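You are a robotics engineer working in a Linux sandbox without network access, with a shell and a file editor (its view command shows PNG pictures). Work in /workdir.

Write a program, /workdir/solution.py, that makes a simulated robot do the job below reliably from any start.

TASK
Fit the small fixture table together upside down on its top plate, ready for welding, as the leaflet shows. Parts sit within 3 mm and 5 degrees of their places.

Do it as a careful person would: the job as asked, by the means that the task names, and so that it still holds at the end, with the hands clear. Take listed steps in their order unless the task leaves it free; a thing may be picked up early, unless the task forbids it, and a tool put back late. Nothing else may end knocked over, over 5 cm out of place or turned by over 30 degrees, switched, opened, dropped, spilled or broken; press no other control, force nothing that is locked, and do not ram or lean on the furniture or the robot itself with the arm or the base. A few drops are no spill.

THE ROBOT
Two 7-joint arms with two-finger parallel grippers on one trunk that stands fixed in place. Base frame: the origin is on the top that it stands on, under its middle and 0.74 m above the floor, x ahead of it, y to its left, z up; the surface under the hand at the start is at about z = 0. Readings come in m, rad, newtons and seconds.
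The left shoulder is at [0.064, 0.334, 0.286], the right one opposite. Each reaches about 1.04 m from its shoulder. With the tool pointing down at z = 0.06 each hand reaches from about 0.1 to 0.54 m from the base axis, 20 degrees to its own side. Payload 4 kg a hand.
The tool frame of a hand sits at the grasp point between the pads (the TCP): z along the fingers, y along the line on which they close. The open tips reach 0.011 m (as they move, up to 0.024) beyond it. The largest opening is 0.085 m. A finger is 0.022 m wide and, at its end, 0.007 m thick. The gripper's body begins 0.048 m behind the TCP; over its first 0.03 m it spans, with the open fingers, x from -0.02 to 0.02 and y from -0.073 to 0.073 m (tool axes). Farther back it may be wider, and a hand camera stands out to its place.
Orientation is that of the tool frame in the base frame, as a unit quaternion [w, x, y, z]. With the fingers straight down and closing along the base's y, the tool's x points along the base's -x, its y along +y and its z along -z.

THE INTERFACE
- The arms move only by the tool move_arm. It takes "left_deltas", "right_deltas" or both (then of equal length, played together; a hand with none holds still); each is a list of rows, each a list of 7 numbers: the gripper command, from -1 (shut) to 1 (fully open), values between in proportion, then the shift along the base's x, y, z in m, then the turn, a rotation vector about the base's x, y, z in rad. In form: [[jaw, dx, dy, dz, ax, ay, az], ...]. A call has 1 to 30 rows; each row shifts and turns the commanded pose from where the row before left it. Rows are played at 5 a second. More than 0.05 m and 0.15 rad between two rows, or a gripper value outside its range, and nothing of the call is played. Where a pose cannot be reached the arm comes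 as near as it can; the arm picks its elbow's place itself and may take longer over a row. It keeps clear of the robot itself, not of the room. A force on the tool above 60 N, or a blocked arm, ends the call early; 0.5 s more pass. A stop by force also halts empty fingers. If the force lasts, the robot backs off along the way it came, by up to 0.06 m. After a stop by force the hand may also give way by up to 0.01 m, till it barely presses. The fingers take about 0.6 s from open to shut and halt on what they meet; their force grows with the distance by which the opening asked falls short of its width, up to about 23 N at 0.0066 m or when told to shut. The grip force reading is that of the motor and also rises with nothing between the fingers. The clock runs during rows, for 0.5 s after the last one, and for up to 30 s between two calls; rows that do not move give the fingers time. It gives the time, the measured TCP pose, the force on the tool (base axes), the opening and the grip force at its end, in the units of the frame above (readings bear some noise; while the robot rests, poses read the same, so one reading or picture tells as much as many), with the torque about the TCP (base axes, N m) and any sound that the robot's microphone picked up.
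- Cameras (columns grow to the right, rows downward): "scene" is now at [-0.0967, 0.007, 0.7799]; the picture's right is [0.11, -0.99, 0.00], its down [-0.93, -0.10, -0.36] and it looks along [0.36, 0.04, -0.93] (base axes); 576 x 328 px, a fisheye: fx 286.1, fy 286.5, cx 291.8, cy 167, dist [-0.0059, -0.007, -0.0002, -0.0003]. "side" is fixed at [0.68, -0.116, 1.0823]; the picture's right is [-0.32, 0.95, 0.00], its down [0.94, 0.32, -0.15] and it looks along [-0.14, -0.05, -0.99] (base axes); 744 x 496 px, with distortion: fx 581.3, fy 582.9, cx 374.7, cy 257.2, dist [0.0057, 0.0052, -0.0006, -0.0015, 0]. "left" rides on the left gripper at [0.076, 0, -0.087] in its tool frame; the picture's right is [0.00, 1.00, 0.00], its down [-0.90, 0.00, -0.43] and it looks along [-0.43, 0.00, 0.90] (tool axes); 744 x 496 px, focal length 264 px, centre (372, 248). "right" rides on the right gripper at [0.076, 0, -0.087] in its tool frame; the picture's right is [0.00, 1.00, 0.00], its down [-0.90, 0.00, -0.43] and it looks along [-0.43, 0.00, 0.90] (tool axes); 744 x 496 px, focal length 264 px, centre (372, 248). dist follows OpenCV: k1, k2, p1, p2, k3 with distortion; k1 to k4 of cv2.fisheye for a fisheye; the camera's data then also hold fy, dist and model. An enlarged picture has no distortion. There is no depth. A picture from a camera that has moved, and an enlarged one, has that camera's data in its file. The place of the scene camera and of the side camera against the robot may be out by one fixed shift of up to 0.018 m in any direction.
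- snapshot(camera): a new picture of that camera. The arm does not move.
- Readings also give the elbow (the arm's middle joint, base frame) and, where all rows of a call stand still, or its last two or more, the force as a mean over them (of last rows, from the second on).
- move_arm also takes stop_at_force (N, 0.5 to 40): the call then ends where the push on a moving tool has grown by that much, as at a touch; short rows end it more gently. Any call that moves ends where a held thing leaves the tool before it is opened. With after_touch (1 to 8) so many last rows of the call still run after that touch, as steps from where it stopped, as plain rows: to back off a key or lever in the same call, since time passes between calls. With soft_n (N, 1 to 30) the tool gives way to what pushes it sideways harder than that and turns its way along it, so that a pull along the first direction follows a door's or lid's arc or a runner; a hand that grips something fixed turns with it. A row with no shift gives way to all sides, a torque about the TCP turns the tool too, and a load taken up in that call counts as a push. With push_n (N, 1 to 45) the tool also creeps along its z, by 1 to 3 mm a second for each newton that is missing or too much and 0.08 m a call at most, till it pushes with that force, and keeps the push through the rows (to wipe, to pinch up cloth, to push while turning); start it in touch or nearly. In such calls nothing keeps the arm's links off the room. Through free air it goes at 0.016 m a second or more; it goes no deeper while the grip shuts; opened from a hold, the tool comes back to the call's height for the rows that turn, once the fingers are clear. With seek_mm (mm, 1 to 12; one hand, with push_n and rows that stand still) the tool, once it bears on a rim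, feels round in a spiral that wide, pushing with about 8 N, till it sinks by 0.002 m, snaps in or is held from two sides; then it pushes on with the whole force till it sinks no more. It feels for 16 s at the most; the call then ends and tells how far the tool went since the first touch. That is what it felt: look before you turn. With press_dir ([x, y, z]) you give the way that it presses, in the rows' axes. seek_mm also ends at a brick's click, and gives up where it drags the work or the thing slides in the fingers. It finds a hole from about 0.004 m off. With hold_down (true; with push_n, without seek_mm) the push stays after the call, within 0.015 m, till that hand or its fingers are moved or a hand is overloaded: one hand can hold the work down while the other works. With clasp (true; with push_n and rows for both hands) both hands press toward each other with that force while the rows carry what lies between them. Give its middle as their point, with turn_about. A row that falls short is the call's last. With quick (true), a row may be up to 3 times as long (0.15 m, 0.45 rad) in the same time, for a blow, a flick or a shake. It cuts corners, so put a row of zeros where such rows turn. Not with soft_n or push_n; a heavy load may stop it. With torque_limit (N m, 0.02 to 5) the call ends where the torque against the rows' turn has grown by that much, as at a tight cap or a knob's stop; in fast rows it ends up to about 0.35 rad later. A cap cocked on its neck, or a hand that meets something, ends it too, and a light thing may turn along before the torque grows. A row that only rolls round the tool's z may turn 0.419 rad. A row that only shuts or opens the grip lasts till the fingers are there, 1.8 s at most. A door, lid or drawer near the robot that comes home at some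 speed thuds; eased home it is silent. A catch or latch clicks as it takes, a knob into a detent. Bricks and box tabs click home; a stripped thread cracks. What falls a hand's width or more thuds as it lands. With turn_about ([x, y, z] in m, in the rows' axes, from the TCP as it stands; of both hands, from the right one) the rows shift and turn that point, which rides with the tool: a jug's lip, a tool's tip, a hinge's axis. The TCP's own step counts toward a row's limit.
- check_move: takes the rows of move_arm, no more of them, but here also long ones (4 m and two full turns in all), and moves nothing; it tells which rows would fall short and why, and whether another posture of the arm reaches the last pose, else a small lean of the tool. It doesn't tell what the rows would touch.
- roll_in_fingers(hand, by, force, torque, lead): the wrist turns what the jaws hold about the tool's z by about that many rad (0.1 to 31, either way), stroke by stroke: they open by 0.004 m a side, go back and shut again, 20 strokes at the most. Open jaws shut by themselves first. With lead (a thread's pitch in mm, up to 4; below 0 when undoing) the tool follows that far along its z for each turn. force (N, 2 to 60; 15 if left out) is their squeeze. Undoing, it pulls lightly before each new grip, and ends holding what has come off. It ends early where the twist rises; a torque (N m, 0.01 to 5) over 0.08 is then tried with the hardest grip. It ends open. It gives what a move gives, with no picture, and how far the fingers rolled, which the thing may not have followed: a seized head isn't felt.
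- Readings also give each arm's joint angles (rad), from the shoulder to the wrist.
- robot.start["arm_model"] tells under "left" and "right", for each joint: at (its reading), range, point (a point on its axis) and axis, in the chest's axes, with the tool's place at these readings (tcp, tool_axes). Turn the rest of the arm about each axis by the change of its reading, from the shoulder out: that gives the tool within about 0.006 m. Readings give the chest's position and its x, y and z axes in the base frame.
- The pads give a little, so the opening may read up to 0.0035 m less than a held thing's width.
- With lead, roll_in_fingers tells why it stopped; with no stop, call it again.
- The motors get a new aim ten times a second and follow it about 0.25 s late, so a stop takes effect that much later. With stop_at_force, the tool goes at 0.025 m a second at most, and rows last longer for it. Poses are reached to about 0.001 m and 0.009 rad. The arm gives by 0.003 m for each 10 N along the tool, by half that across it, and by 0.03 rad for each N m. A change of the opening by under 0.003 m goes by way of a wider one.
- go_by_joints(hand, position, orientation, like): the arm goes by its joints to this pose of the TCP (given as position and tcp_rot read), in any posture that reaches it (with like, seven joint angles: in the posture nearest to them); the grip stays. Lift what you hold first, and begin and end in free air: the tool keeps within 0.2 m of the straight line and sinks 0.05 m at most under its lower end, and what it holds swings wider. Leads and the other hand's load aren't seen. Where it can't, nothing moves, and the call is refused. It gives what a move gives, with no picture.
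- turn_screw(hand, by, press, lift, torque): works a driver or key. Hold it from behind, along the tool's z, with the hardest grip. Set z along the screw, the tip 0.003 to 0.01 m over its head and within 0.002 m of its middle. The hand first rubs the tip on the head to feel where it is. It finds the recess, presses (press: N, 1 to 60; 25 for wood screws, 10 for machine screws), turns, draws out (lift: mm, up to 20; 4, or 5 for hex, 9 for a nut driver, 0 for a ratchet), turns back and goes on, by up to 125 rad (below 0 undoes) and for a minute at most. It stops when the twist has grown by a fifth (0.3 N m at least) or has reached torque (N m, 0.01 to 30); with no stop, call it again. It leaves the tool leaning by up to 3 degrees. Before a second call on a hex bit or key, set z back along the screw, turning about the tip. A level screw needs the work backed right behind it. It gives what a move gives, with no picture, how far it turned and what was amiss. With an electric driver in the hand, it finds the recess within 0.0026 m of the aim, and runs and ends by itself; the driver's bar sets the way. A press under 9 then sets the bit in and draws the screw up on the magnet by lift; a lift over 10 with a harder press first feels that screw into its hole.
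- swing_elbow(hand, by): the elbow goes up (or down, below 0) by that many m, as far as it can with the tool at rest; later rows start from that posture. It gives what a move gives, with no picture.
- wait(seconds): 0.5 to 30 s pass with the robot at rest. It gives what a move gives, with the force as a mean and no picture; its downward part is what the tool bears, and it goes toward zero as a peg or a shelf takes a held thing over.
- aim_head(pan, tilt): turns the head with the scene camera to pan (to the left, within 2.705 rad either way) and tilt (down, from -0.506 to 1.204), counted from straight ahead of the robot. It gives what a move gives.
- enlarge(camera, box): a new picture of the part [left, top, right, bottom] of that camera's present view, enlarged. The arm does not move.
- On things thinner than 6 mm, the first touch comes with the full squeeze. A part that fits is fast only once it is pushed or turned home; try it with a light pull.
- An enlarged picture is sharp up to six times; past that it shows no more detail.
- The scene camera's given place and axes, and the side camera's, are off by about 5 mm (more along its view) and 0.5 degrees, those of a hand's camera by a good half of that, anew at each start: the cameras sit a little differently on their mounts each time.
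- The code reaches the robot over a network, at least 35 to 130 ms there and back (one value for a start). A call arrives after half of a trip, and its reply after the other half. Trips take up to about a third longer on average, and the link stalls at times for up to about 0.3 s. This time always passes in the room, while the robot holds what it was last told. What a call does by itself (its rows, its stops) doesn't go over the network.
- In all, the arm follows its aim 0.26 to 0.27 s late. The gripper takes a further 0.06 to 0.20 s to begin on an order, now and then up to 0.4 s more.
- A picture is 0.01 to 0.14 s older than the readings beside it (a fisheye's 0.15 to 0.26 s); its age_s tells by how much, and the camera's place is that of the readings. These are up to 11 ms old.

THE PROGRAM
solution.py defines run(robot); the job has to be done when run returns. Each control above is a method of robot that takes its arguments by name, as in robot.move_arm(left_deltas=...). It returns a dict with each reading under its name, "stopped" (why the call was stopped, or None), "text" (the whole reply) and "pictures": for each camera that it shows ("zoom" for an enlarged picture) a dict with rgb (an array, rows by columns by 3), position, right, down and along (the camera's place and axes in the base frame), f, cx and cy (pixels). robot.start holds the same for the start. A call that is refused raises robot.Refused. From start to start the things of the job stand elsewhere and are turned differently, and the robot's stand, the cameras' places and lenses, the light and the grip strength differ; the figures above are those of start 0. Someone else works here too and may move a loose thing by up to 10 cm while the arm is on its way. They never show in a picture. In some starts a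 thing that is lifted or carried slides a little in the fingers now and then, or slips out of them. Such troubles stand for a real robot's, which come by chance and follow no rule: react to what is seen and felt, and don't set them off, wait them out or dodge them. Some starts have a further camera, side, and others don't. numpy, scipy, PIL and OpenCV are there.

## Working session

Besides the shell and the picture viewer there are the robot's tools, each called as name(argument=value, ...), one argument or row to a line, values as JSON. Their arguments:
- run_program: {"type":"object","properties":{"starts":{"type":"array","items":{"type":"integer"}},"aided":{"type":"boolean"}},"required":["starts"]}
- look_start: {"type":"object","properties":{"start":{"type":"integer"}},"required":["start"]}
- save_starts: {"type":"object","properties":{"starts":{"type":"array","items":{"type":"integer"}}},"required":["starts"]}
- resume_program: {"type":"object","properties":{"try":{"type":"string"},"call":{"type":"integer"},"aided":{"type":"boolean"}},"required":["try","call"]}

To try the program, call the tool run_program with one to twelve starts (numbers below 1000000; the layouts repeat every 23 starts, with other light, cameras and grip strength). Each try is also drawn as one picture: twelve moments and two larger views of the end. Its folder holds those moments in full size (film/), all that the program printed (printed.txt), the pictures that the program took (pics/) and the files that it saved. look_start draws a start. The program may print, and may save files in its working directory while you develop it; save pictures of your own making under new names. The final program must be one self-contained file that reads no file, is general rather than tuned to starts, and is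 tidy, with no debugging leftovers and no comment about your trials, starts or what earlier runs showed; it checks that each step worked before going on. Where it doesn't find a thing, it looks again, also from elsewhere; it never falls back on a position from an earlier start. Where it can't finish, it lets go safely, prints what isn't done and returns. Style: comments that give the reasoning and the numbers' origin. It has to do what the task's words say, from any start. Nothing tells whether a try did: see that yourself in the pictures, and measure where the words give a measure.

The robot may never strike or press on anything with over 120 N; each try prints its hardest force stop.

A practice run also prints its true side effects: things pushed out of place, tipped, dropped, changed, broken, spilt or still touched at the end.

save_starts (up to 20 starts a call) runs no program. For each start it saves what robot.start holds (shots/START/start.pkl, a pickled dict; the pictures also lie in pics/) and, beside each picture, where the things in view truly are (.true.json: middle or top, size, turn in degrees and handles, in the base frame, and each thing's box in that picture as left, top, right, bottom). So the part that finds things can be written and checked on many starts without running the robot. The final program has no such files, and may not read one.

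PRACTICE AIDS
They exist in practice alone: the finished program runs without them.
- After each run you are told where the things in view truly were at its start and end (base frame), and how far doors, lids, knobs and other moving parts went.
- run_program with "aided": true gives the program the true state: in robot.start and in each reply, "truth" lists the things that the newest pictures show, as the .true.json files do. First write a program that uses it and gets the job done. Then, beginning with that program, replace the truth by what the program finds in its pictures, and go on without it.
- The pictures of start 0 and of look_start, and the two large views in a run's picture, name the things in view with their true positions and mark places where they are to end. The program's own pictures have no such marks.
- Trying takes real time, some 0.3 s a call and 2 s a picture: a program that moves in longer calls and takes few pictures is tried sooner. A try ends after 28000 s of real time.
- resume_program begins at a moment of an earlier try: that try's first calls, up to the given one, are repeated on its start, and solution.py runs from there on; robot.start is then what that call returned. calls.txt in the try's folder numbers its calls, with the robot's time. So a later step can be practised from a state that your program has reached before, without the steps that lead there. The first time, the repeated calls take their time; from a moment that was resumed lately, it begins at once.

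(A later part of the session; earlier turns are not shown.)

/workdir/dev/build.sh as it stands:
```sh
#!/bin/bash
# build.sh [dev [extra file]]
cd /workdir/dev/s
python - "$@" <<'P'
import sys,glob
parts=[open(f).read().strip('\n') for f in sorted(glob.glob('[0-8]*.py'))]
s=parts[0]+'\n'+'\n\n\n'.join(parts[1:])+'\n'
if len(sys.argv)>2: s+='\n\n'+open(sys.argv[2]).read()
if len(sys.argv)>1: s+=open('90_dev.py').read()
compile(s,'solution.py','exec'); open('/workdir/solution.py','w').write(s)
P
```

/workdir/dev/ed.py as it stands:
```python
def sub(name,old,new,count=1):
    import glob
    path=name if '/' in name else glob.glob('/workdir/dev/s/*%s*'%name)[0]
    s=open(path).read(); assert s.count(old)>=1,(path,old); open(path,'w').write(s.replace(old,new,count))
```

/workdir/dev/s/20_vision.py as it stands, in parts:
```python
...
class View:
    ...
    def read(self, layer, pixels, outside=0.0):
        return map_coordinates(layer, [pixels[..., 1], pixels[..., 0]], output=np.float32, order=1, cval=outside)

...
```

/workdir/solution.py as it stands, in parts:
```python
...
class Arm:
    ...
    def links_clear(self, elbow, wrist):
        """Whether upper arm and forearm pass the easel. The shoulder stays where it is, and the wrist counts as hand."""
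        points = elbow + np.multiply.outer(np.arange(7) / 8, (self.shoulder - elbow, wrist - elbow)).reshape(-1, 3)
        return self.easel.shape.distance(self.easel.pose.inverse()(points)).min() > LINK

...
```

```bash
cd /workdir; dev/build.sh; wc -l solution.py; awk 'length>120 {print FILENAME": "FNR": "length}' solution.py; python -m pyflakes solution.py 2>&1 | head; grep -n -i "open(\|pickle\|truth\|import \|_log\|print(" solution.py; python - <<'E'
import ast,re,collections
s=open('/workdir/solution.py').read(); t=ast.parse(s)
names=[n.name for n in ast.walk(t) if isinstance(n,(ast.FunctionDef,ast.ClassDef))]+[x.id for n in t.body if isinstance(n,ast.Assign) for x in ast.walk(n.targets[0]) if isinstance(x,ast.Name)]
print([n for n in names if len(re.findall(r'\b'+n+r'\b',s))<2])
E
cat dev/s/20_vision.py
```

```text
1966 solution.py
solution.py: 675: 121
python3.13: No module named pyflakes
19:import contextlib
20:import copy
21:import functools
22:import itertools
23:from collections import namedtuple
25:import cv2
26:import numpy as np
27:from scipy.ndimage import gaussian_filter1d, map_coordinates
28:from scipy.optimize import linprog, minimize
29:from scipy.spatial.transform import Rotation
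1959:        print('All ten parts are seen at their places.')
1963:        print(f'Not done: {reason}. Not fitted: {", ".join(left)}.')
['run', '__matmul__', '__call__', '__add__']
# ---------------------------------------------------------------- seeing

Match = namedtuple('Match', 'overall lengthwise cross')


def ramp(value, low, high):
    return np.clip((value - low) / (high - low), 0, 1)


class View:
    """One picture without distortion: its camera, and how much each pixel looks like a part."""

    def __init__(self, picture, correction=np.zeros(6), opening=None):
        axes = np.column_stack([picture['right'], picture['down'], picture['along']])
        self.given = Pose(picture['position'], Rotation.from_matrix(axes).as_matrix())
        self.camera = self.given.nudged(correction)
        self.f = picture['f']
        self.centre = np.array([picture['cx'], picture['cy']]) - 0.5    # pixels counted at their middles
        # The cameras' colour casts differ, so each picture is balanced to make the bench's wood
        # (its commonest warm colour) come out as 160 : 133 : 94. Steel is then grey or bluish.
        rgb = picture['rgb'].astype(np.float32) + 6
        r, g, b = rgb.reshape(-1, 3).T
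        wood = (r > 1.3 * b) & (r * b < 1.02 * g * g) & (g > 60)
        if wood.mean() > 0.03:
            rgb *= np.float32((160, 133, 94) / np.median(rgb.reshape(-1, 3)[wood], axis=0))
        r, g, b = np.log(cv2.GaussianBlur(rgb, (0, 0), 0.6)).transpose(2, 0, 1)
        self.rgb = rgb
        self.mask = {'steel': ramp(r - b, 0.42, 0.16), 'red': ramp(r - g - 0.6 * (g - b), 0.15, 0.38)}
        self.wood = np.uint8((np.abs(r - b - 0.56) < 0.16) & (np.abs(r - g - 0.2) < 0.09) & (g > np.log(50)))
        self.paper = (np.abs(r - b - 0.13) < 0.17) & (b > np.log(120))      # bright, and a little warm
        self.clear = np.ones(r.shape, np.uint8)
        if opening is not None:
            self.blank_fingers(opening)

    def blank_fingers(self, opening):
        """The gripper's outline in its own camera, as tangents from the optical axis."""
        inner = opening / 2 / 0.125
        finger = [(inner - 0.015, 0.06), (inner + 0.13, 0.06), (inner + 0.24, 0.28), (inner + 0.47, 0.28),
                  (inner + 1.3, 0.85), (inner + 1.3, 1.1), (-0.1, 1.1), (-0.1, 0.68), (inner - 0.015, 0.68)]
        for side in (-1, 1):
            cv2.fillPoly(self.clear, [np.int32(self.centre + self.f * np.array(finger) * (side, 1))], 0)

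    def lit(self):
        """The same view without its deep shadows: under a quarter of the wood's brightness, edges fade out."""
        view = copy.copy(self)
        view.clear = self.clear * (cv2.dilate(cv2.GaussianBlur(self.rgb[..., 1], (0, 0), 1), np.ones((3, 3))) > 30)
        return view

    def project(self, points, camera=None):
        x = (camera or self.camera).inverse()(points)
        return self.centre + self.f * x[..., :2] / np.maximum(x[..., 2:], 1e-3)

    def read(self, layer, pixels, outside=0.0):
        return map_coordinates(layer, [pixels[..., 1], pixels[..., 0]], output=np.float32, order=1, cval=outside)

    def shows(self, points):
        return self.read(self.clear, self.project(points)) > 0.99

    def outline(self, thing, others, creases=False):
        """The thing's edge points in sight (own axes); for each the outward normal in the picture,
        whether it is on the rim of the thing's image, and whether its edge runs lengthwise."""
        shape, eye = thing.shape, thing.pose.inverse()(self.camera.p)
        point, first, second = shape.edges.transpose(1, 0, 2)
        sight, along = eye - point, np.cross(first, second)
        facing = np.array([(sight * first).sum(1) > 0, (sight * second).sum(1) > 0])
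        rim = facing[0] != facing[1]
        out = unit(np.cross(along, sight))
        out *= np.sign((out * (first + second)).sum(1, keepdims=True))
        world = thing.pose(point + 3e-4 * (first + second))
        # Edges on the bench are left out: their shadows would shift them. The plate's model has none.
        use = (rim | (creases & facing.all(0))) & ((world[:, 2] > 0.002) | (shape is PLATE)) & self.shows(world)
        for other in [thing, *others]:
            use[use] = other.meets(world[use], self.camera.p) == 1
        if shape is FRAME:
            # The tubes' long corners are rounded to 3 mm; the outline runs inside the sharp corner.
            rounded = np.abs(np.where(point[:, 2] > 0.027, along[:, 0], along[:, 2]))
            point = point + 0.003 * rounded[:, None] * (out - first - second)
        point, along, out = point[use], along[use], out[use]
        pixel = self.project(thing.pose(point))
        normal = unit(self.project(thing.pose(point + 1e-4 * along)) - pixel)[:, ::-1] * (-1, 1)
        normal *= np.sign(((self.project(thing.pose(point + 1e-4 * out)) - pixel) * normal).sum(1, keepdims=True))
        return point, normal, rim[use], np.abs(along[:, 0]) > 0.7

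    def seek(self, thing, point, normal, rim, reach):
        """Seeks each edge point within reach (m) across its edge; gives the pixels, and which were found."""
        pixel, mask = self.project(thing.pose(point)), self.mask[thing.shape.colour]
        span = max(1.5, reach * self.f / np.linalg.norm(self.camera.p - thing.pose.p))
        steps = np.arange(-round(2 * span) - 6, round(2 * span) + 7) / 2
        probes = (pixel[:, None, None] + steps[:, None, None] * normal[:, None, None]
                  + np.array([-1, 0, 1])[:, None] * (normal[:, ::-1] * (-1, 1))[:, None, None])

        def slope(layer, blur):
            return gaussian_filter1d(self.read(layer, probes, np.nan).mean(2), blur, 1, order=1, mode='nearest')

        strength = np.nan_to_num(np.sqrt(sum(slope(self.rgb[..., c], 1.3) ** 2 for c in range(3))))
        # Of the peaks, prefer a near one, and on a rim one where the part's colour ends.
        leaving = np.nan_to_num(-slope(mask, 2.5)) * 7 * rim[:, None]
        peak = (strength >= np.roll(strength, 1, 1)) & (strength > np.roll(strength, -1, 1)) & (np.abs(steps) <= span)
        merit = peak * np.sqrt(strength) * np.maximum(0, 0.3 + leaving) * np.exp(-0.5 * (steps / span) ** 2)
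        best, rows = np.clip(merit.argmax(1), 1, len(steps) - 2), np.arange(len(point))
        before, top, after = (strength[rows, best + k] for k in (-1, 0, 1))
        shift = steps[best] + 0.25 * (before - after) / np.minimum(before - 2 * top + after, -1e-6)
        pixel = pixel + shift[:, None] * normal
        # Just inside the edge there must be the part's colour, unless that face is too dark to show any.
        inside, outside = (self.read(self.rgb[..., 1], pixel + side * normal) for side in (-1.2, 1.2))
        fits = (self.read(mask, pixel - 1.2 * normal) > 0.4) | (inside < np.minimum(80, 0.7 * outside))
        return pixel, (merit.max(1, initial=0) > 0) & (top > 3) & fits

    def cover(self, thing):
        """The pixels that the thing covers, and two more all round."""
        layer = np.zeros(self.clear.shape, np.uint8)
        for box in thing.pose(thing.shape.corners).reshape(-1, 8, 3):
            if self.camera.inverse()(box)[:, 2].min() > 0.02:
                cv2.fillConvexPoly(layer, cv2.convexHull(np.int32(np.round(self.project(box)))), 1)
        return cv2.dilate(layer, np.ones((5, 5))) > 0

    def unexplained(self, shape, known):
        """How much each pixel looks like a part of that shape that is not among the known things."""
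        layer = self.mask[shape.colour].copy()
        r, g, b = np.log(cv2.GaussianBlur(self.rgb, (0, 0), 0.6)).transpose(2, 0, 1)
        if shape is SHORT:
            layer *= ramp(b - r, 0.12, 0.28)        # blued steel; the plate and the long ribs are grey
        for thing in known:
            cover = self.cover(thing)
            if thing.shape is PLATE and shape is LONG and cover.any():
                # Lit alike, a long rib is about twice as bright as the plate round it.
                ground = cv2.medianBlur(np.uint8(40 * np.where(cover, g, np.median(g[cover]))), 81) / 40
                layer[cover] *= ramp(g - ground, 0.12, 0.35)[cover]
            elif thing.shape in (shape, LEAFLET, COLUMN) or (thing.shape is SHORT and shape is LONG):
                layer[cover] = np.minimum(layer[cover], 0.3)
        return np.where(self.clear, layer, 0.3)

    def ridges(self, distance):
        """How much each pixel looks like the top edge of a rib at that distance: a bright line of steel."""
        size = 2 * round(0.005 * self.f / distance) + 1
        lines = cv2.morphologyEx(np.log(self.rgb[..., 2]), cv2.MORPH_TOPHAT, np.ones((size, size)))
        return ramp(lines, 0.05, 0.5)

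    def bars(self, shape, height, around, radius, count, layer=None):
        """Rough poses of the shape's main bar, lying level at that height near a point.

        The picture is laid flat at that height and turned in steps; a bar has the part's colour
        along its core, and not on its flanks nor past its ends. A rib's flanks are taken halfway
        to its neighbours in the rack, 45 mm away. The plate is also told by the wood in its holes,
        which shows whatever stands on it.
        """
        core, flank = {PLATE: (0.095, 0.118), FRAME: (0.011, 0.034)}.get(shape, (0.001, 0.0225))
        cell = 0.005 if shape is PLATE else 0.002
        half = round((radius + shape.high[0] + 0.03) / cell)
        axis = np.arange(-half, half + 1) * cell
        grid = np.stack([*np.meshgrid(around[0] + axis, around[1] + axis), np.full((len(axis),) * 2, height)], -1)
        layer = np.where(self.clear, self.mask[shape.colour], 0.4) if layer is None else layer
        flat = self.read(layer, self.project(grid), 0.4)
        length, width, aside = (round(v / cell) for v in (shape.high[0] - 0.004, core, flank))
        beyond, too_far, hits = round((shape.high[0] + 0.022) / cell), np.hypot(axis, axis[:, None]) > radius, []
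        for yaw in np.radians(np.arange(0, 180, 1.5)):
            turned = cv2.warpAffine(flat, cv2.getRotationMatrix2D((half, half), np.degrees(yaw), 1), flat.shape)
            body, strip, end = (cv2.blur(turned, (2 * a + 1, 2 * b + 1))
                                for a, b in ((length, width), (length, 1), (3, max(1, width))))
            score = (body - 0.35 * (np.roll(strip, aside, 0) + np.roll(strip, -aside, 0))
                     - 0.15 * (np.roll(end, beyond, 1) + np.roll(end, -beyond, 1)))
            if shape is PLATE:
                holes = [np.roll(turned, (round(y / cell), round(x / cell)), (0, 1)) for x, y in HOLES]
                score += cv2.blur(turned, (round(0.2 / cell) + 1, round(0.1 / cell) + 1)) - np.mean(holes, axis=0)
            score[too_far] = 0
            for row, col in np.argwhere((score > 0.35) & (score == cv2.dilate(score, np.ones((9, 25))))):
                hits.append((score[row, col], yaw, axis[col], axis[row]))
        poses = []
        for _, yaw, x, y in sorted(hits, reverse=True)[:100 * count]:
            pose = level(at_height(around, height), yaw) @ Pose((x, y, 0))
            if len(poses) < count and not any(in_line(pose, other, 0.02) for other in poses):
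                poses.append(pose)
        return poses


def slide(thing, views, others, reach):
    """The thing's pose, shifted lengthwise to where its ends and notches best part its colour from the rest.

    On the plate all is steel, so a step in brightness counts too (in full from 30 grey levels).
    """
    shifts = np.arange(-reach, reach, 0.0005)
    score = -np.abs(shifts)
    for view in views:
        point, normal, _, lengthwise = view.outline(thing, others)
        pixel = view.project(thing.pose(point[~lengthwise] + shifts[:, None, None] * (1, 0, 0)))
        out, mask, green = normal[~lengthwise], view.mask[thing.shape.colour], view.rgb[..., 1]
        score += (view.read(mask, pixel - 2 * out, 0.5) - view.read(mask, pixel + 2 * out, 0.5)).sum(1)
        score += ramp(np.abs(view.read(green, pixel - out) - view.read(green, pixel + out)), 0, 30).sum(1)
    return thing.pose @ Pose((shifts[score.argmax()], 0, 0))


def fit(thing, views, others, give, reach=0.004, calibrate=False):
    """Moves the thing till its edges lie on those in the views.

    give: how far its pose may be off (shifts and turns in its own axes). With calibrate, the
    common error of the views' camera mount is solved for as well and put into the views.
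    Returns the shares of its edges that lie within a pixel of those seen.
    """
    start, x = thing.pose, np.zeros(12 if calibrate else 6)
    spread = np.r_[give, [0.005] * 3, [0.01] * 3][:len(x)]      # the mount: as stated for the robot
    for span in (reach, reach / 2, reach / 4, 0, 0):
        seen, lengthwise, hit = [], [], []
        for view in views:
            point, normal, rim, runs = view.outline(thing, others, span == 0 and 'rib' in thing.shape.name)
            pixel, found = view.seek(thing, point, normal, rim, span)
            seen.append((view, point[found], pixel[found], normal[found]))
            lengthwise += list(runs)
            hit += list(found)

        def misses(x):
            pose = start.nudged(x[:6])
            return np.concatenate([((view.project(pose(point), view.given.nudged(x[6:]) if calibrate else None)
                                     - pixel) * normal).sum(1) for view, point, pixel, normal in seen])

        # Robust weights, scaled to the span: a miss of a third of it counts half.
        scale = max(0.4, span * views[0].f / np.linalg.norm(views[0].camera.p - start.p) / 3)
        for _ in range(4):
            miss = misses(x)
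            slopes = np.column_stack([(misses(x + 1e-6 * e) - miss) / 1e-6 for e in np.eye(len(x))])
            weighted = slopes.T / (scale ** 2 + miss ** 2) / 4      # neighbouring points err together
            x -= np.linalg.solve(weighted @ slopes + np.diag(spread ** -2.0), weighted @ miss + x / spread ** 2)
        thing.pose = start.nudged(x[:6])
        if calibrate:
            for view in views:
                view.camera = view.given.nudged(x[6:])
    lengthwise, hit = np.array(lengthwise, bool), np.array(hit, bool)
    hit[hit.copy()] = np.abs(misses(x)) < 1
    groups = (hit, 20), (hit[lengthwise], 20), (hit[~lengthwise], 6)        # fewer points than that prove little
    return Match(*(some.sum() / max(least, len(some)) for some, least in groups))


def centre_line(views, layers, pose, shape, blur):
    """The straight line near a rough level pose along which all views have the most of their layers."""
    stations, size = np.linspace(-0.85, 0.85, 13), 2 if shape is FRAME else 1
    across, heights = size * np.linspace(-0.03, 0.03, 21), size * np.linspace(0, 0.075, 26)
    grid = level(at_height(pose.p, 0), bearing(pose.R[:, 0]))(
        np.stack(np.meshgrid(stations * shape.high[0], across, heights, indexing='ij'), -1))
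    volume = sum(view.read(cv2.GaussianBlur(layer, (0, 0), blur * view.f / np.linalg.norm(view.camera.p - pose.p)),
                           view.project(grid), 0.3) for view, layer in zip(views, layers))
    a, h, b, k = np.indices(volume.shape[1:] * 2).reshape(4, -1)        # both ends' cells
    total = sum(cut[np.int32(a + t * (b - a) + 0.5), np.int32(h + t * (k - h) + 0.5)]
                for t, cut in zip(np.linspace(0, 1, len(stations)), volume))
    best = total.argmax()
    first, last = grid[0, a[best], h[best]], grid[-1, b[best], k[best]]
    along = unit(last - first)
    side = unit(np.cross(UP, along))
    return Pose((first + last) / 2, np.column_stack([along, side, np.cross(along, side)]))
```

```bash
cd /workdir; python - <<'E'
exec(open('/workdir/dev/ed.py').read())
sub('arm','''"""Whether upper arm and forearm pass the easel. The shoulder stays where it is, and the wrist counts as hand."""''','''"""Whether the arm's two links pass the easel. The shoulder stays put, and the wrist counts as hand."""''')
E
dev/build.sh; awk 'length>120 {print FILENAME": "FNR": "length}' solution.py; grep -c "_log\|pickle" solution.py; cp solution.py dev/final_v1.py; python -c "import solution"; rm -rf __pycache__
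```

```text
0
```

run_program(
  starts=[47,50,53,54,57,60,62,64,66,68,69,71],
)

```text
start 47: the program ran to its end; ended at 563 s after 423 calls; force stops 0; side effects: none; picture: runs/040_start47/film.png
truly, at the start (base frame, m): long rib middle [0.817, 0.175, 0.024], turned -90.0 degrees; short rib middle [0.217, 0.135, 0.024], turned -90.0 degrees; long rib middle [0.772, 0.175, 0.024], turned -90.0 degrees; short rib middle [0.172, 0.135, 0.024], turned -90.0 degrees; long rib middle [0.727, 0.175, 0.024], turned -90.0 degrees; short rib middle [0.127, 0.135, 0.024], turned -90.0 degrees; long rib middle [0.682, 0.175, 0.024], turned -90.0 degrees; short rib middle [0.082, 0.135, 0.024], turned -90.0 degrees; red leg frame middle [0.545, 0.317, 0.058], turned 167.0 degrees; red leg frame middle [0.238, 0.312, 0.058], turned -15.0 degrees; leaflet middle [0.536, -0.139, 0.133], turned -176.0 degrees; slotted top plate middle [0.45, 0.135, 0.003], turned -180.0 degrees
truly, at the end (base frame, m): long rib middle [0.45, 0.227, 0.021], turned -180.0 degrees; short rib middle [0.349, 0.135, 0.021], turned -90.0 degrees; long rib middle [0.45, 0.043, 0.021], turned 0.0 degrees; short rib middle [0.552, 0.135, 0.021], turned -90.0 degrees; long rib middle [0.45, 0.191, 0.021], turned 0.0 degrees; short rib middle [0.313, 0.135, 0.021], turned 90.0 degrees; long rib middle [0.45, 0.078, 0.021], turned 0.0 degrees; short rib middle [0.587, 0.135, 0.021], turned -90.0 degrees; red leg frame middle [0.331, 0.135, 0.063], turned 90.0 degrees; red leg frame middle [0.57, 0.135, 0.063], turned -90.0 degrees; slotted top plate middle [0.45, 0.135, 0.003], turned -180.0 degrees; leaflet middle [0.536, -0.139, 0.133], turned -176.0 degrees
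All ten parts are seen at their places.

start 50: the program ran to its end; ended at 544 s after 419 calls; force stops 0; side effects: none; picture: runs/040_start50/film.png
truly, at the start (base frame, m): long rib middle [0.817, 0.175, 0.024], turned -90.0 degrees; short rib middle [0.217, 0.135, 0.024], turned -90.0 degrees; long rib middle [0.772, 0.175, 0.024], turned -90.0 degrees; short rib middle [0.172, 0.135, 0.024], turned -90.0 degrees; long rib middle [0.727, 0.175, 0.024], turned -90.0 degrees; short rib middle [0.127, 0.135, 0.024], turned -90.0 degrees; long rib middle [0.682, 0.175, 0.024], turned -90.0 degrees; short rib middle [0.082, 0.135, 0.024], turned -90.0 degrees; red leg frame middle [0.503, 0.317, 0.058], turned 178.0 degrees; red leg frame middle [0.226, 0.281, 0.058], turned 174.0 degrees; leaflet middle [0.452, -0.182, 0.133], turned -169.0 degrees; slotted top plate middle [0.45, 0.135, 0.003], turned -180.0 degrees
truly, at the end (base frame, m): long rib middle [0.45, 0.227, 0.021], turned -180.0 degrees; short rib middle [0.349, 0.135, 0.021], turned -90.0 degrees; long rib middle [0.45, 0.043, 0.021], turned 0.0 degrees; short rib middle [0.551, 0.135, 0.021], turned -90.0 degrees; long rib middle [0.45, 0.191, 0.021], turned 0.0 degrees; short rib middle [0.313, 0.135, 0.021], turned -90.0 degrees; long rib middle [0.45, 0.079, 0.021], turned 0.0 degrees; short rib middle [0.587, 0.135, 0.021], turned -90.0 degrees; red leg frame middle [0.331, 0.135, 0.063], turned 90.0 degrees; red leg frame middle [0.57, 0.136, 0.063], turned 90.0 degrees; slotted top plate middle [0.45, 0.135, 0.003], turned 180.0 degrees; leaflet middle [0.452, -0.182, 0.133], turned -169.0 degrees
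All ten parts are seen at their places.

start 53: the program ran to its end; ended at 432 s after 332 calls; force stops 0; side effects: none; picture: runs/040_start53/film.png
truly, at the start (base frame, m): long rib middle [0.182, -0.065, 0.024], turned 135.0 degrees; short rib middle [0.578, 0.387, 0.024], turned 135.0 degrees; long rib middle [0.214, -0.034, 0.024], turned 135.0 degrees; short rib middle [0.61, 0.419, 0.024], turned 135.0 degrees; long rib middle [0.246, -0.002, 0.024], turned 135.0 degrees; short rib middle [0.642, 0.451, 0.024], turned 135.0 degrees; long rib middle [0.278, 0.03, 0.024], turned 135.0 degrees; short rib middle [0.673, 0.483, 0.024], turned 135.0 degrees; red leg frame middle [0.543, 0.117, 0.058], turned -130.0 degrees; red leg frame middle [0.755, 0.314, 0.058], turned 55.0 degrees; slotted top plate middle [0.414, 0.223, 0.003], turned 45.0 degrees; leaflet middle [0.287, 0.526, 0.133], turned 31.0 degrees
truly, at the end (base frame, m): long rib middle [0.349, 0.288, 0.021], turned -135.0 degrees; short rib middle [0.342, 0.151, 0.021], turned 135.0 degrees; long rib middle [0.479, 0.158, 0.021], turned -135.0 degrees; short rib middle [0.485, 0.295, 0.021], turned 135.0 degrees; long rib middle [0.374, 0.263, 0.021], turned -135.0 degrees; short rib middle [0.317, 0.126, 0.021], turned 135.0 degrees; long rib middle [0.454, 0.183, 0.021], turned -135.0 degrees; short rib middle [0.511, 0.32, 0.021], turned 135.0 degrees; red leg frame middle [0.329, 0.139, 0.063], turned 135.0 degrees; red leg frame middle [0.498, 0.307, 0.063], turned -45.0 degrees; slotted top plate middle [0.414, 0.223, 0.003], turned 45.0 degrees; leaflet middle [0.287, 0.526, 0.133], turned 31.0 degrees
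All ten parts are seen at their places.

start 54: the program ran to its end; ended at 673 s after 496 calls; force stops 0; side effects: none; picture: runs/040_start54/film.png
truly, at the start (base frame, m): long rib middle [0.817, 0.175, 0.024], turned -90.0 degrees; short rib middle [0.217, 0.135, 0.024], turned -90.0 degrees; long rib middle [0.772, 0.175, 0.024], turned -90.0 degrees; short rib middle [0.172, 0.135, 0.024], turned -90.0 degrees; long rib middle [0.727, 0.175, 0.024], turned -90.0 degrees; short rib middle [0.127, 0.135, 0.024], turned -90.0 degrees; long rib middle [0.682, 0.175, 0.024], turned -90.0 degrees; short rib middle [0.082, 0.135, 0.024], turned -90.0 degrees; red leg frame middle [0.47, 0.356, 0.058], turned 178.0 degrees; red leg frame middle [0.361, 0.29, 0.058], turned -172.0 degrees; leaflet middle [0.367, -0.143, 0.133], turned 168.0 degrees; slotted top plate middle [0.45, 0.135, 0.003], turned -180.0 degrees
truly, at the end (base frame, m): long rib middle [0.45, 0.227, 0.021], turned -180.0 degrees; short rib middle [0.349, 0.135, 0.021], turned -90.0 degrees; long rib middle [0.45, 0.043, 0.021], turned 0.0 degrees; short rib middle [0.551, 0.135, 0.021], turned -90.0 degrees; long rib middle [0.45, 0.191, 0.021], turned 0.0 degrees; short rib middle [0.587, 0.135, 0.021], turned 90.0 degrees; long rib middle [0.45, 0.079, 0.021], turned 0.0 degrees; short rib middle [0.313, 0.135, 0.021], turned -90.0 degrees; red leg frame middle [0.33, 0.134, 0.063], turned 90.0 degrees; red leg frame middle [0.568, 0.134, 0.063], turned 90.0 degrees; slotted top plate middle [0.45, 0.135, 0.003], turned -180.0 degrees; leaflet middle [0.367, -0.143, 0.133], turned 168.0 degrees
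All ten parts are seen at their places.

start 57: the program ran to its end; ended at 507 s after 346 calls; force stops 0; side effects: none; picture: runs/040_start57/film.png
truly, at the start (base frame, m): long rib middle [0.817, 0.175, 0.024], turned -90.0 degrees; short rib middle [0.217, 0.135, 0.024], turned -90.0 degrees; long rib middle [0.772, 0.175, 0.024], turned -90.0 degrees; short rib middle [0.172, 0.135, 0.024], turned -90.0 degrees; long rib middle [0.727, 0.175, 0.024], turned -90.0 degrees; short rib middle [0.127, 0.135, 0.024], turned -90.0 degrees; long rib middle [0.682, 0.175, 0.024], turned -90.0 degrees; short rib middle [0.082, 0.135, 0.024], turned -90.0 degrees; red leg frame middle [0.642, 0.19, 0.058], turned 89.0 degrees; red leg frame middle [0.239, 0.303, 0.058], turned 13.0 degrees; leaflet middle [0.565, -0.142, 0.133], turned -174.0 degrees; slotted top plate middle [0.45, 0.135, 0.003], turned -180.0 degrees
truly, at the end (base frame, m): long rib middle [0.45, 0.227, 0.021], turned -180.0 degrees; short rib middle [0.349, 0.135, 0.021], turned -90.0 degrees; long rib middle [0.45, 0.043, 0.021], turned 0.0 degrees; short rib middle [0.551, 0.135, 0.021], turned -90.0 degrees; long rib middle [0.45, 0.192, 0.021], turned 0.0 degrees; short rib middle [0.313, 0.135, 0.021], turned -90.0 degrees; long rib middle [0.45, 0.078, 0.021], turned 0.0 degrees; short rib middle [0.06, 0.141, 0.013], turned -122.0 degrees; red leg frame middle [0.552, 0.327, 0.058], turned -180.0 degrees; red leg frame middle [0.239, 0.303, 0.058], turned 13.0 degrees
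Not done: no short rib is found that can be gripped. Not fitted: short rib, leg frame, leg frame.

start 60: the program ran to its end; ended at 921 s after 626 calls; force stops 0; side effects: none; picture: runs/040_start60/film.png
truly, at the start (base frame, m): long rib middle [0.817, 0.175, 0.024], turned -90.0 degrees; short rib middle [0.217, 0.135, 0.024], turned -90.0 degrees; long rib middle [0.772, 0.175, 0.024], turned -90.0 degrees; short rib middle [0.172, 0.135, 0.024], turned -90.0 degrees; long rib middle [0.727, 0.175, 0.024], turned -90.0 degrees; short rib middle [0.127, 0.135, 0.024], turned -90.0 degrees; long rib middle [0.682, 0.175, 0.024], turned -90.0 degrees; short rib middle [0.082, 0.135, 0.024], turned -90.0 degrees; red leg frame middle [0.546, 0.324, 0.058], turned 148.0 degrees; red leg frame middle [0.332, 0.328, 0.058], turned 164.0 degrees; leaflet middle [0.578, -0.115, 0.133], turned -172.0 degrees; slotted top plate middle [0.45, 0.135, 0.003], turned -180.0 degrees
truly, at the end (base frame, m): long rib middle [0.45, 0.227, 0.021], turned -180.0 degrees; short rib middle [0.587, 0.135, 0.021], turned -90.0 degrees; long rib middle [0.45, 0.043, 0.021], turned 0.0 degrees; short rib middle [0.349, 0.135, 0.021], turned -90.0 degrees; long rib middle [0.45, 0.192, 0.021], turned 0.0 degrees; short rib middle [0.552, 0.135, 0.021], turned -90.0 degrees; long rib middle [0.45, 0.079, 0.021], turned 0.0 degrees; short rib middle [0.313, 0.135, 0.021], turned -90.0 degrees; red leg frame middle [0.331, 0.135, 0.063], turned 90.0 degrees; red leg frame middle [0.57, 0.135, 0.063], turned 90.0 degrees; slotted top plate middle [0.45, 0.135, 0.003], turned 180.0 degrees; leaflet middle [0.578, -0.115, 0.133], turned -172.0 degrees
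All ten parts are seen at their places.

start 62: the program ran to its end; ended at 511 s after 387 calls; force stops 0; side effects: none; picture: runs/040_start62/film.png
truly, at the start (base frame, m): long rib middle [0.817, 0.175, 0.024], turned -90.0 degrees; short rib middle [0.217, 0.135, 0.024], turned -90.0 degrees; long rib middle [0.772, 0.175, 0.024], turned -90.0 degrees; short rib middle [0.172, 0.135, 0.024], turned -90.0 degrees; long rib middle [0.728, 0.175, 0.024], turned -90.0 degrees; short rib middle [0.127, 0.135, 0.024], turned -90.0 degrees; long rib middle [0.683, 0.175, 0.024], turned -90.0 degrees; short rib middle [0.083, 0.135, 0.024], turned -90.0 degrees; red leg frame middle [0.518, 0.284, 0.058], turned -177.0 degrees; red leg frame middle [0.271, 0.329, 0.058], turned 23.0 degrees; leaflet middle [0.392, -0.152, 0.133], turned -179.0 degrees; slotted top plate middle [0.45, 0.135, 0.003], turned -180.0 degrees
truly, at the end (base frame, m): long rib middle [0.45, 0.227, 0.021], turned 180.0 degrees; short rib middle [0.349, 0.135, 0.021], turned -90.0 degrees; long rib middle [0.45, 0.043, 0.021], turned 0.0 degrees; short rib middle [0.552, 0.135, 0.021], turned -90.0 degrees; long rib middle [0.45, 0.191, 0.021], turned 0.0 degrees; short rib middle [0.313, 0.135, 0.021], turned -90.0 degrees; long rib middle [0.45, 0.078, 0.021], turned 0.0 degrees; short rib middle [0.587, 0.135, 0.021], turned -90.0 degrees; red leg frame middle [0.331, 0.134, 0.063], turned 90.0 degrees; red leg frame middle [0.57, 0.134, 0.063], turned -90.0 degrees; slotted top plate middle [0.45, 0.135, 0.003], turned -180.0 degrees; leaflet middle [0.392, -0.152, 0.133], turned -179.0 degrees
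All ten parts are seen at their places.

start 64: the program ran to its end; ended at 457 s after 339 calls; force stops 0; side effects: none; picture: runs/040_start64/film.png
truly, at the start (base frame, m): long rib middle [0.817, 0.175, 0.024], turned -90.0 degrees; short rib middle [0.217, 0.135, 0.024], turned -90.0 degrees; long rib middle [0.772, 0.175, 0.024], turned -90.0 degrees; short rib middle [0.172, 0.135, 0.024], turned -90.0 degrees; long rib middle [0.728, 0.175, 0.024], turned -90.0 degrees; short rib middle [0.127, 0.135, 0.024], turned -90.0 degrees; long rib middle [0.683, 0.175, 0.024], turned -90.0 degrees; short rib middle [0.083, 0.135, 0.024], turned -90.0 degrees; red leg frame middle [0.516, 0.304, 0.058], turned -162.0 degrees; red leg frame middle [0.239, 0.319, 0.058], turned 21.0 degrees; leaflet middle [0.514, -0.188, 0.133], turned 178.0 degrees; slotted top plate middle [0.45, 0.135, 0.003], turned -180.0 degrees
truly, at the end (base frame, m): long rib middle [0.45, 0.227, 0.021], turned -180.0 degrees; short rib middle [0.349, 0.135, 0.021], turned -90.0 degrees; long rib middle [0.45, 0.043, 0.021], turned 0.0 degrees; short rib middle [0.552, 0.135, 0.021], turned -90.0 degrees; long rib middle [0.45, 0.191, 0.021], turned 0.0 degrees; short rib middle [0.313, 0.135, 0.021], turned -90.0 degrees; long rib middle [0.45, 0.078, 0.021], turned 0.0 degrees; short rib middle [0.587, 0.135, 0.021], turned -90.0 degrees; red leg frame middle [0.331, 0.134, 0.063], turned 90.0 degrees; red leg frame middle [0.57, 0.135, 0.063], turned -90.0 degrees; slotted top plate middle [0.45, 0.135, 0.003], turned -180.0 degrees; leaflet middle [0.514, -0.188, 0.133], turned 178.0 degrees
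All ten parts are seen at their places.

start 66: the program ran to its end; ended at 465 s after 342 calls; force stops 0; side effects: none; picture: runs/040_start66/film.png
truly, at the start (base frame, m): long rib middle [0.817, 0.175, 0.024], turned -90.0 degrees; short rib middle [0.217, 0.135, 0.024], turned -90.0 degrees; long rib middle [0.772, 0.175, 0.024], turned -90.0 degrees; short rib middle [0.172, 0.135, 0.024], turned -90.0 degrees; long rib middle [0.728, 0.175, 0.024], turned -90.0 degrees; short rib middle [0.127, 0.135, 0.024], turned -90.0 degrees; long rib middle [0.683, 0.175, 0.024], turned -90.0 degrees; short rib middle [0.083, 0.135, 0.024], turned -90.0 degrees; red leg frame middle [0.53, 0.32, 0.058], turned -165.0 degrees; red leg frame middle [0.282, 0.303, 0.058], turned 8.0 degrees; leaflet middle [0.349, -0.168, 0.133], turned 173.0 degrees; slotted top plate middle [0.45, 0.135, 0.003], turned -180.0 degrees
truly, at the end (base frame, m): long rib middle [0.45, 0.227, 0.021], turned -180.0 degrees; short rib middle [0.349, 0.135, 0.021], turned -90.0 degrees; long rib middle [0.45, 0.043, 0.021], turned 0.0 degrees; short rib middle [0.552, 0.135, 0.021], turned -90.0 degrees; long rib middle [0.45, 0.191, 0.021], turned 0.0 degrees; short rib middle [0.313, 0.135, 0.021], turned -90.0 degrees; long rib middle [0.45, 0.078, 0.021], turned 0.0 degrees; short rib middle [0.587, 0.135, 0.021], turned -90.0 degrees; red leg frame middle [0.33, 0.134, 0.063], turned 90.0 degrees; red leg frame middle [0.57, 0.134, 0.063], turned -90.0 degrees; slotted top plate middle [0.45, 0.135, 0.003], turned 180.0 degrees; leaflet middle [0.349, -0.168, 0.133], turned 173.0 degrees
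All ten parts are seen at their places.

start 68: the program ran to its end; ended at 630 s after 422 calls; force stops 0; side effects: none; picture: runs/040_start68/film.png
truly, at the start (base frame, m): long rib middle [0.818, 0.175, 0.024], turned -90.0 degrees; short rib middle [0.218, 0.135, 0.024], turned -90.0 degrees; long rib middle [0.773, 0.175, 0.024], turned -90.0 degrees; short rib middle [0.173, 0.135, 0.024], turned -90.0 degrees; long rib middle [0.728, 0.175, 0.024], turned -90.0 degrees; short rib middle [0.128, 0.135, 0.024], turned -90.0 degrees; long rib middle [0.683, 0.175, 0.024], turned -90.0 degrees; short rib middle [0.083, 0.135, 0.024], turned -90.0 degrees; red leg frame middle [0.376, 0.327, 0.058], turned 31.0 degrees; red leg frame middle [0.254, 0.248, 0.058], turned 89.0 degrees; leaflet middle [0.348, -0.156, 0.133], turned -171.0 degrees; slotted top plate middle [0.45, 0.135, 0.003], turned -180.0 degrees
truly, at the end (base frame, m): long rib middle [0.45, 0.227, 0.021], turned -180.0 degrees; short rib middle [0.349, 0.135, 0.021], turned -90.0 degrees; long rib middle [0.45, 0.043, 0.021], turned 0.0 degrees; short rib middle [0.552, 0.135, 0.021], turned -90.0 degrees; long rib middle [0.45, 0.191, 0.021], turned 0.0 degrees; short rib middle [0.313, 0.135, 0.021], turned 90.0 degrees; long rib middle [0.45, 0.078, 0.021], turned 0.0 degrees; short rib middle [0.587, 0.135, 0.021], turned -90.0 degrees; red leg frame middle [0.331, 0.134, 0.063], turned -90.0 degrees; red leg frame middle [0.57, 0.134, 0.063], turned 90.0 degrees; slotted top plate middle [0.45, 0.135, 0.003], turned -180.0 degrees; leaflet middle [0.348, -0.156, 0.133], turned -171.0 degrees
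All ten parts are seen at their places.

start 69: the program ran to its end; ended at 568 s after 441 calls; force stops 0; side effects: none; picture: runs/040_start69/film.png
truly, at the start (base frame, m): long rib middle [0.702, -0.454, 0.024], turned -135.0 degrees; short rib middle [0.249, -0.058, 0.024], turned -135.0 degrees; long rib middle [0.67, -0.422, 0.024], turned -135.0 degrees; short rib middle [0.217, -0.026, 0.024], turned -135.0 degrees; long rib middle [0.638, -0.39, 0.024], turned -135.0 degrees; short rib middle [0.186, 0.005, 0.024], turned -135.0 degrees; long rib middle [0.606, -0.359, 0.024], turned -135.0 degrees; short rib middle [0.154, 0.037, 0.024], turned -135.0 degrees; red leg frame middle [0.559, -0.111, 0.058], turned 121.0 degrees; red leg frame middle [0.299, 0.136, 0.058], turned 120.0 degrees; leaflet middle [0.294, -0.53, 0.133], turned 123.0 degrees; slotted top plate middle [0.414, -0.223, 0.003], turned 135.0 degrees
truly, at the end (base frame, m): long rib middle [0.349, -0.287, 0.021], turned 135.0 degrees; short rib middle [0.486, -0.294, 0.021], turned -135.0 degrees; long rib middle [0.479, -0.157, 0.021], turned 135.0 degrees; short rib middle [0.342, -0.15, 0.021], turned -135.0 degrees; long rib middle [0.374, -0.262, 0.021], turned 135.0 degrees; short rib middle [0.511, -0.319, 0.021], turned -135.0 degrees; long rib middle [0.454, -0.182, 0.021], turned 135.0 degrees; short rib middle [0.317, -0.125, 0.021], turned -135.0 degrees; red leg frame middle [0.498, -0.305, 0.063], turned -135.0 degrees; red leg frame middle [0.329, -0.138, 0.063], turned 45.0 degrees; slotted top plate middle [0.414, -0.223, 0.003], turned 135.0 degrees; leaflet middle [0.294, -0.53, 0.133], turned 123.0 degrees
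All ten parts are seen at their places.

start 71: the program ran to its end; ended at 413 s after 319 calls; force stops 0; side effects: none; picture: runs/040_start71/film.png
truly, at the start (base frame, m): long rib middle [0.817, 0.175, 0.024], turned -90.0 degrees; short rib middle [0.217, 0.135, 0.024], turned -90.0 degrees; long rib middle [0.772, 0.175, 0.024], turned -90.0 degrees; short rib middle [0.172, 0.135, 0.024], turned -90.0 degrees; long rib middle [0.727, 0.175, 0.024], turned -90.0 degrees; short rib middle [0.127, 0.135, 0.024], turned -90.0 degrees; long rib middle [0.682, 0.175, 0.024], turned -90.0 degrees; short rib middle [0.082, 0.135, 0.024], turned -90.0 degrees; red leg frame middle [0.527, 0.341, 0.058], turned 163.0 degrees; red leg frame middle [0.233, 0.323, 0.058], turned 161.0 degrees; leaflet middle [0.381, -0.136, 0.133], turned 170.0 degrees; slotted top plate middle [0.45, 0.135, 0.003], turned -180.0 degrees
truly, at the end (base frame, m): long rib middle [0.45, 0.227, 0.021], turned 180.0 degrees; short rib middle [0.348, 0.135, 0.021], turned -90.0 degrees; long rib middle [0.45, 0.043, 0.021], turned 0.0 degrees; short rib middle [0.552, 0.135, 0.021], turned -90.0 degrees; long rib middle [0.45, 0.191, 0.021], turned 0.0 degrees; short rib middle [0.313, 0.135, 0.021], turned -90.0 degrees; long rib middle [0.45, 0.078, 0.021], turned 0.0 degrees; short rib middle [0.587, 0.135, 0.021], turned -90.0 degrees; red leg frame middle [0.331, 0.134, 0.063], turned 90.0 degrees; red leg frame middle [0.569, 0.135, 0.063], turned 90.0 degrees; slotted top plate middle [0.45, 0.135, 0.003], turned -180.0 degrees; leaflet middle [0.381, -0.136, 0.133], turned 170.0 degrees
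All ten parts are seen at their places.
```

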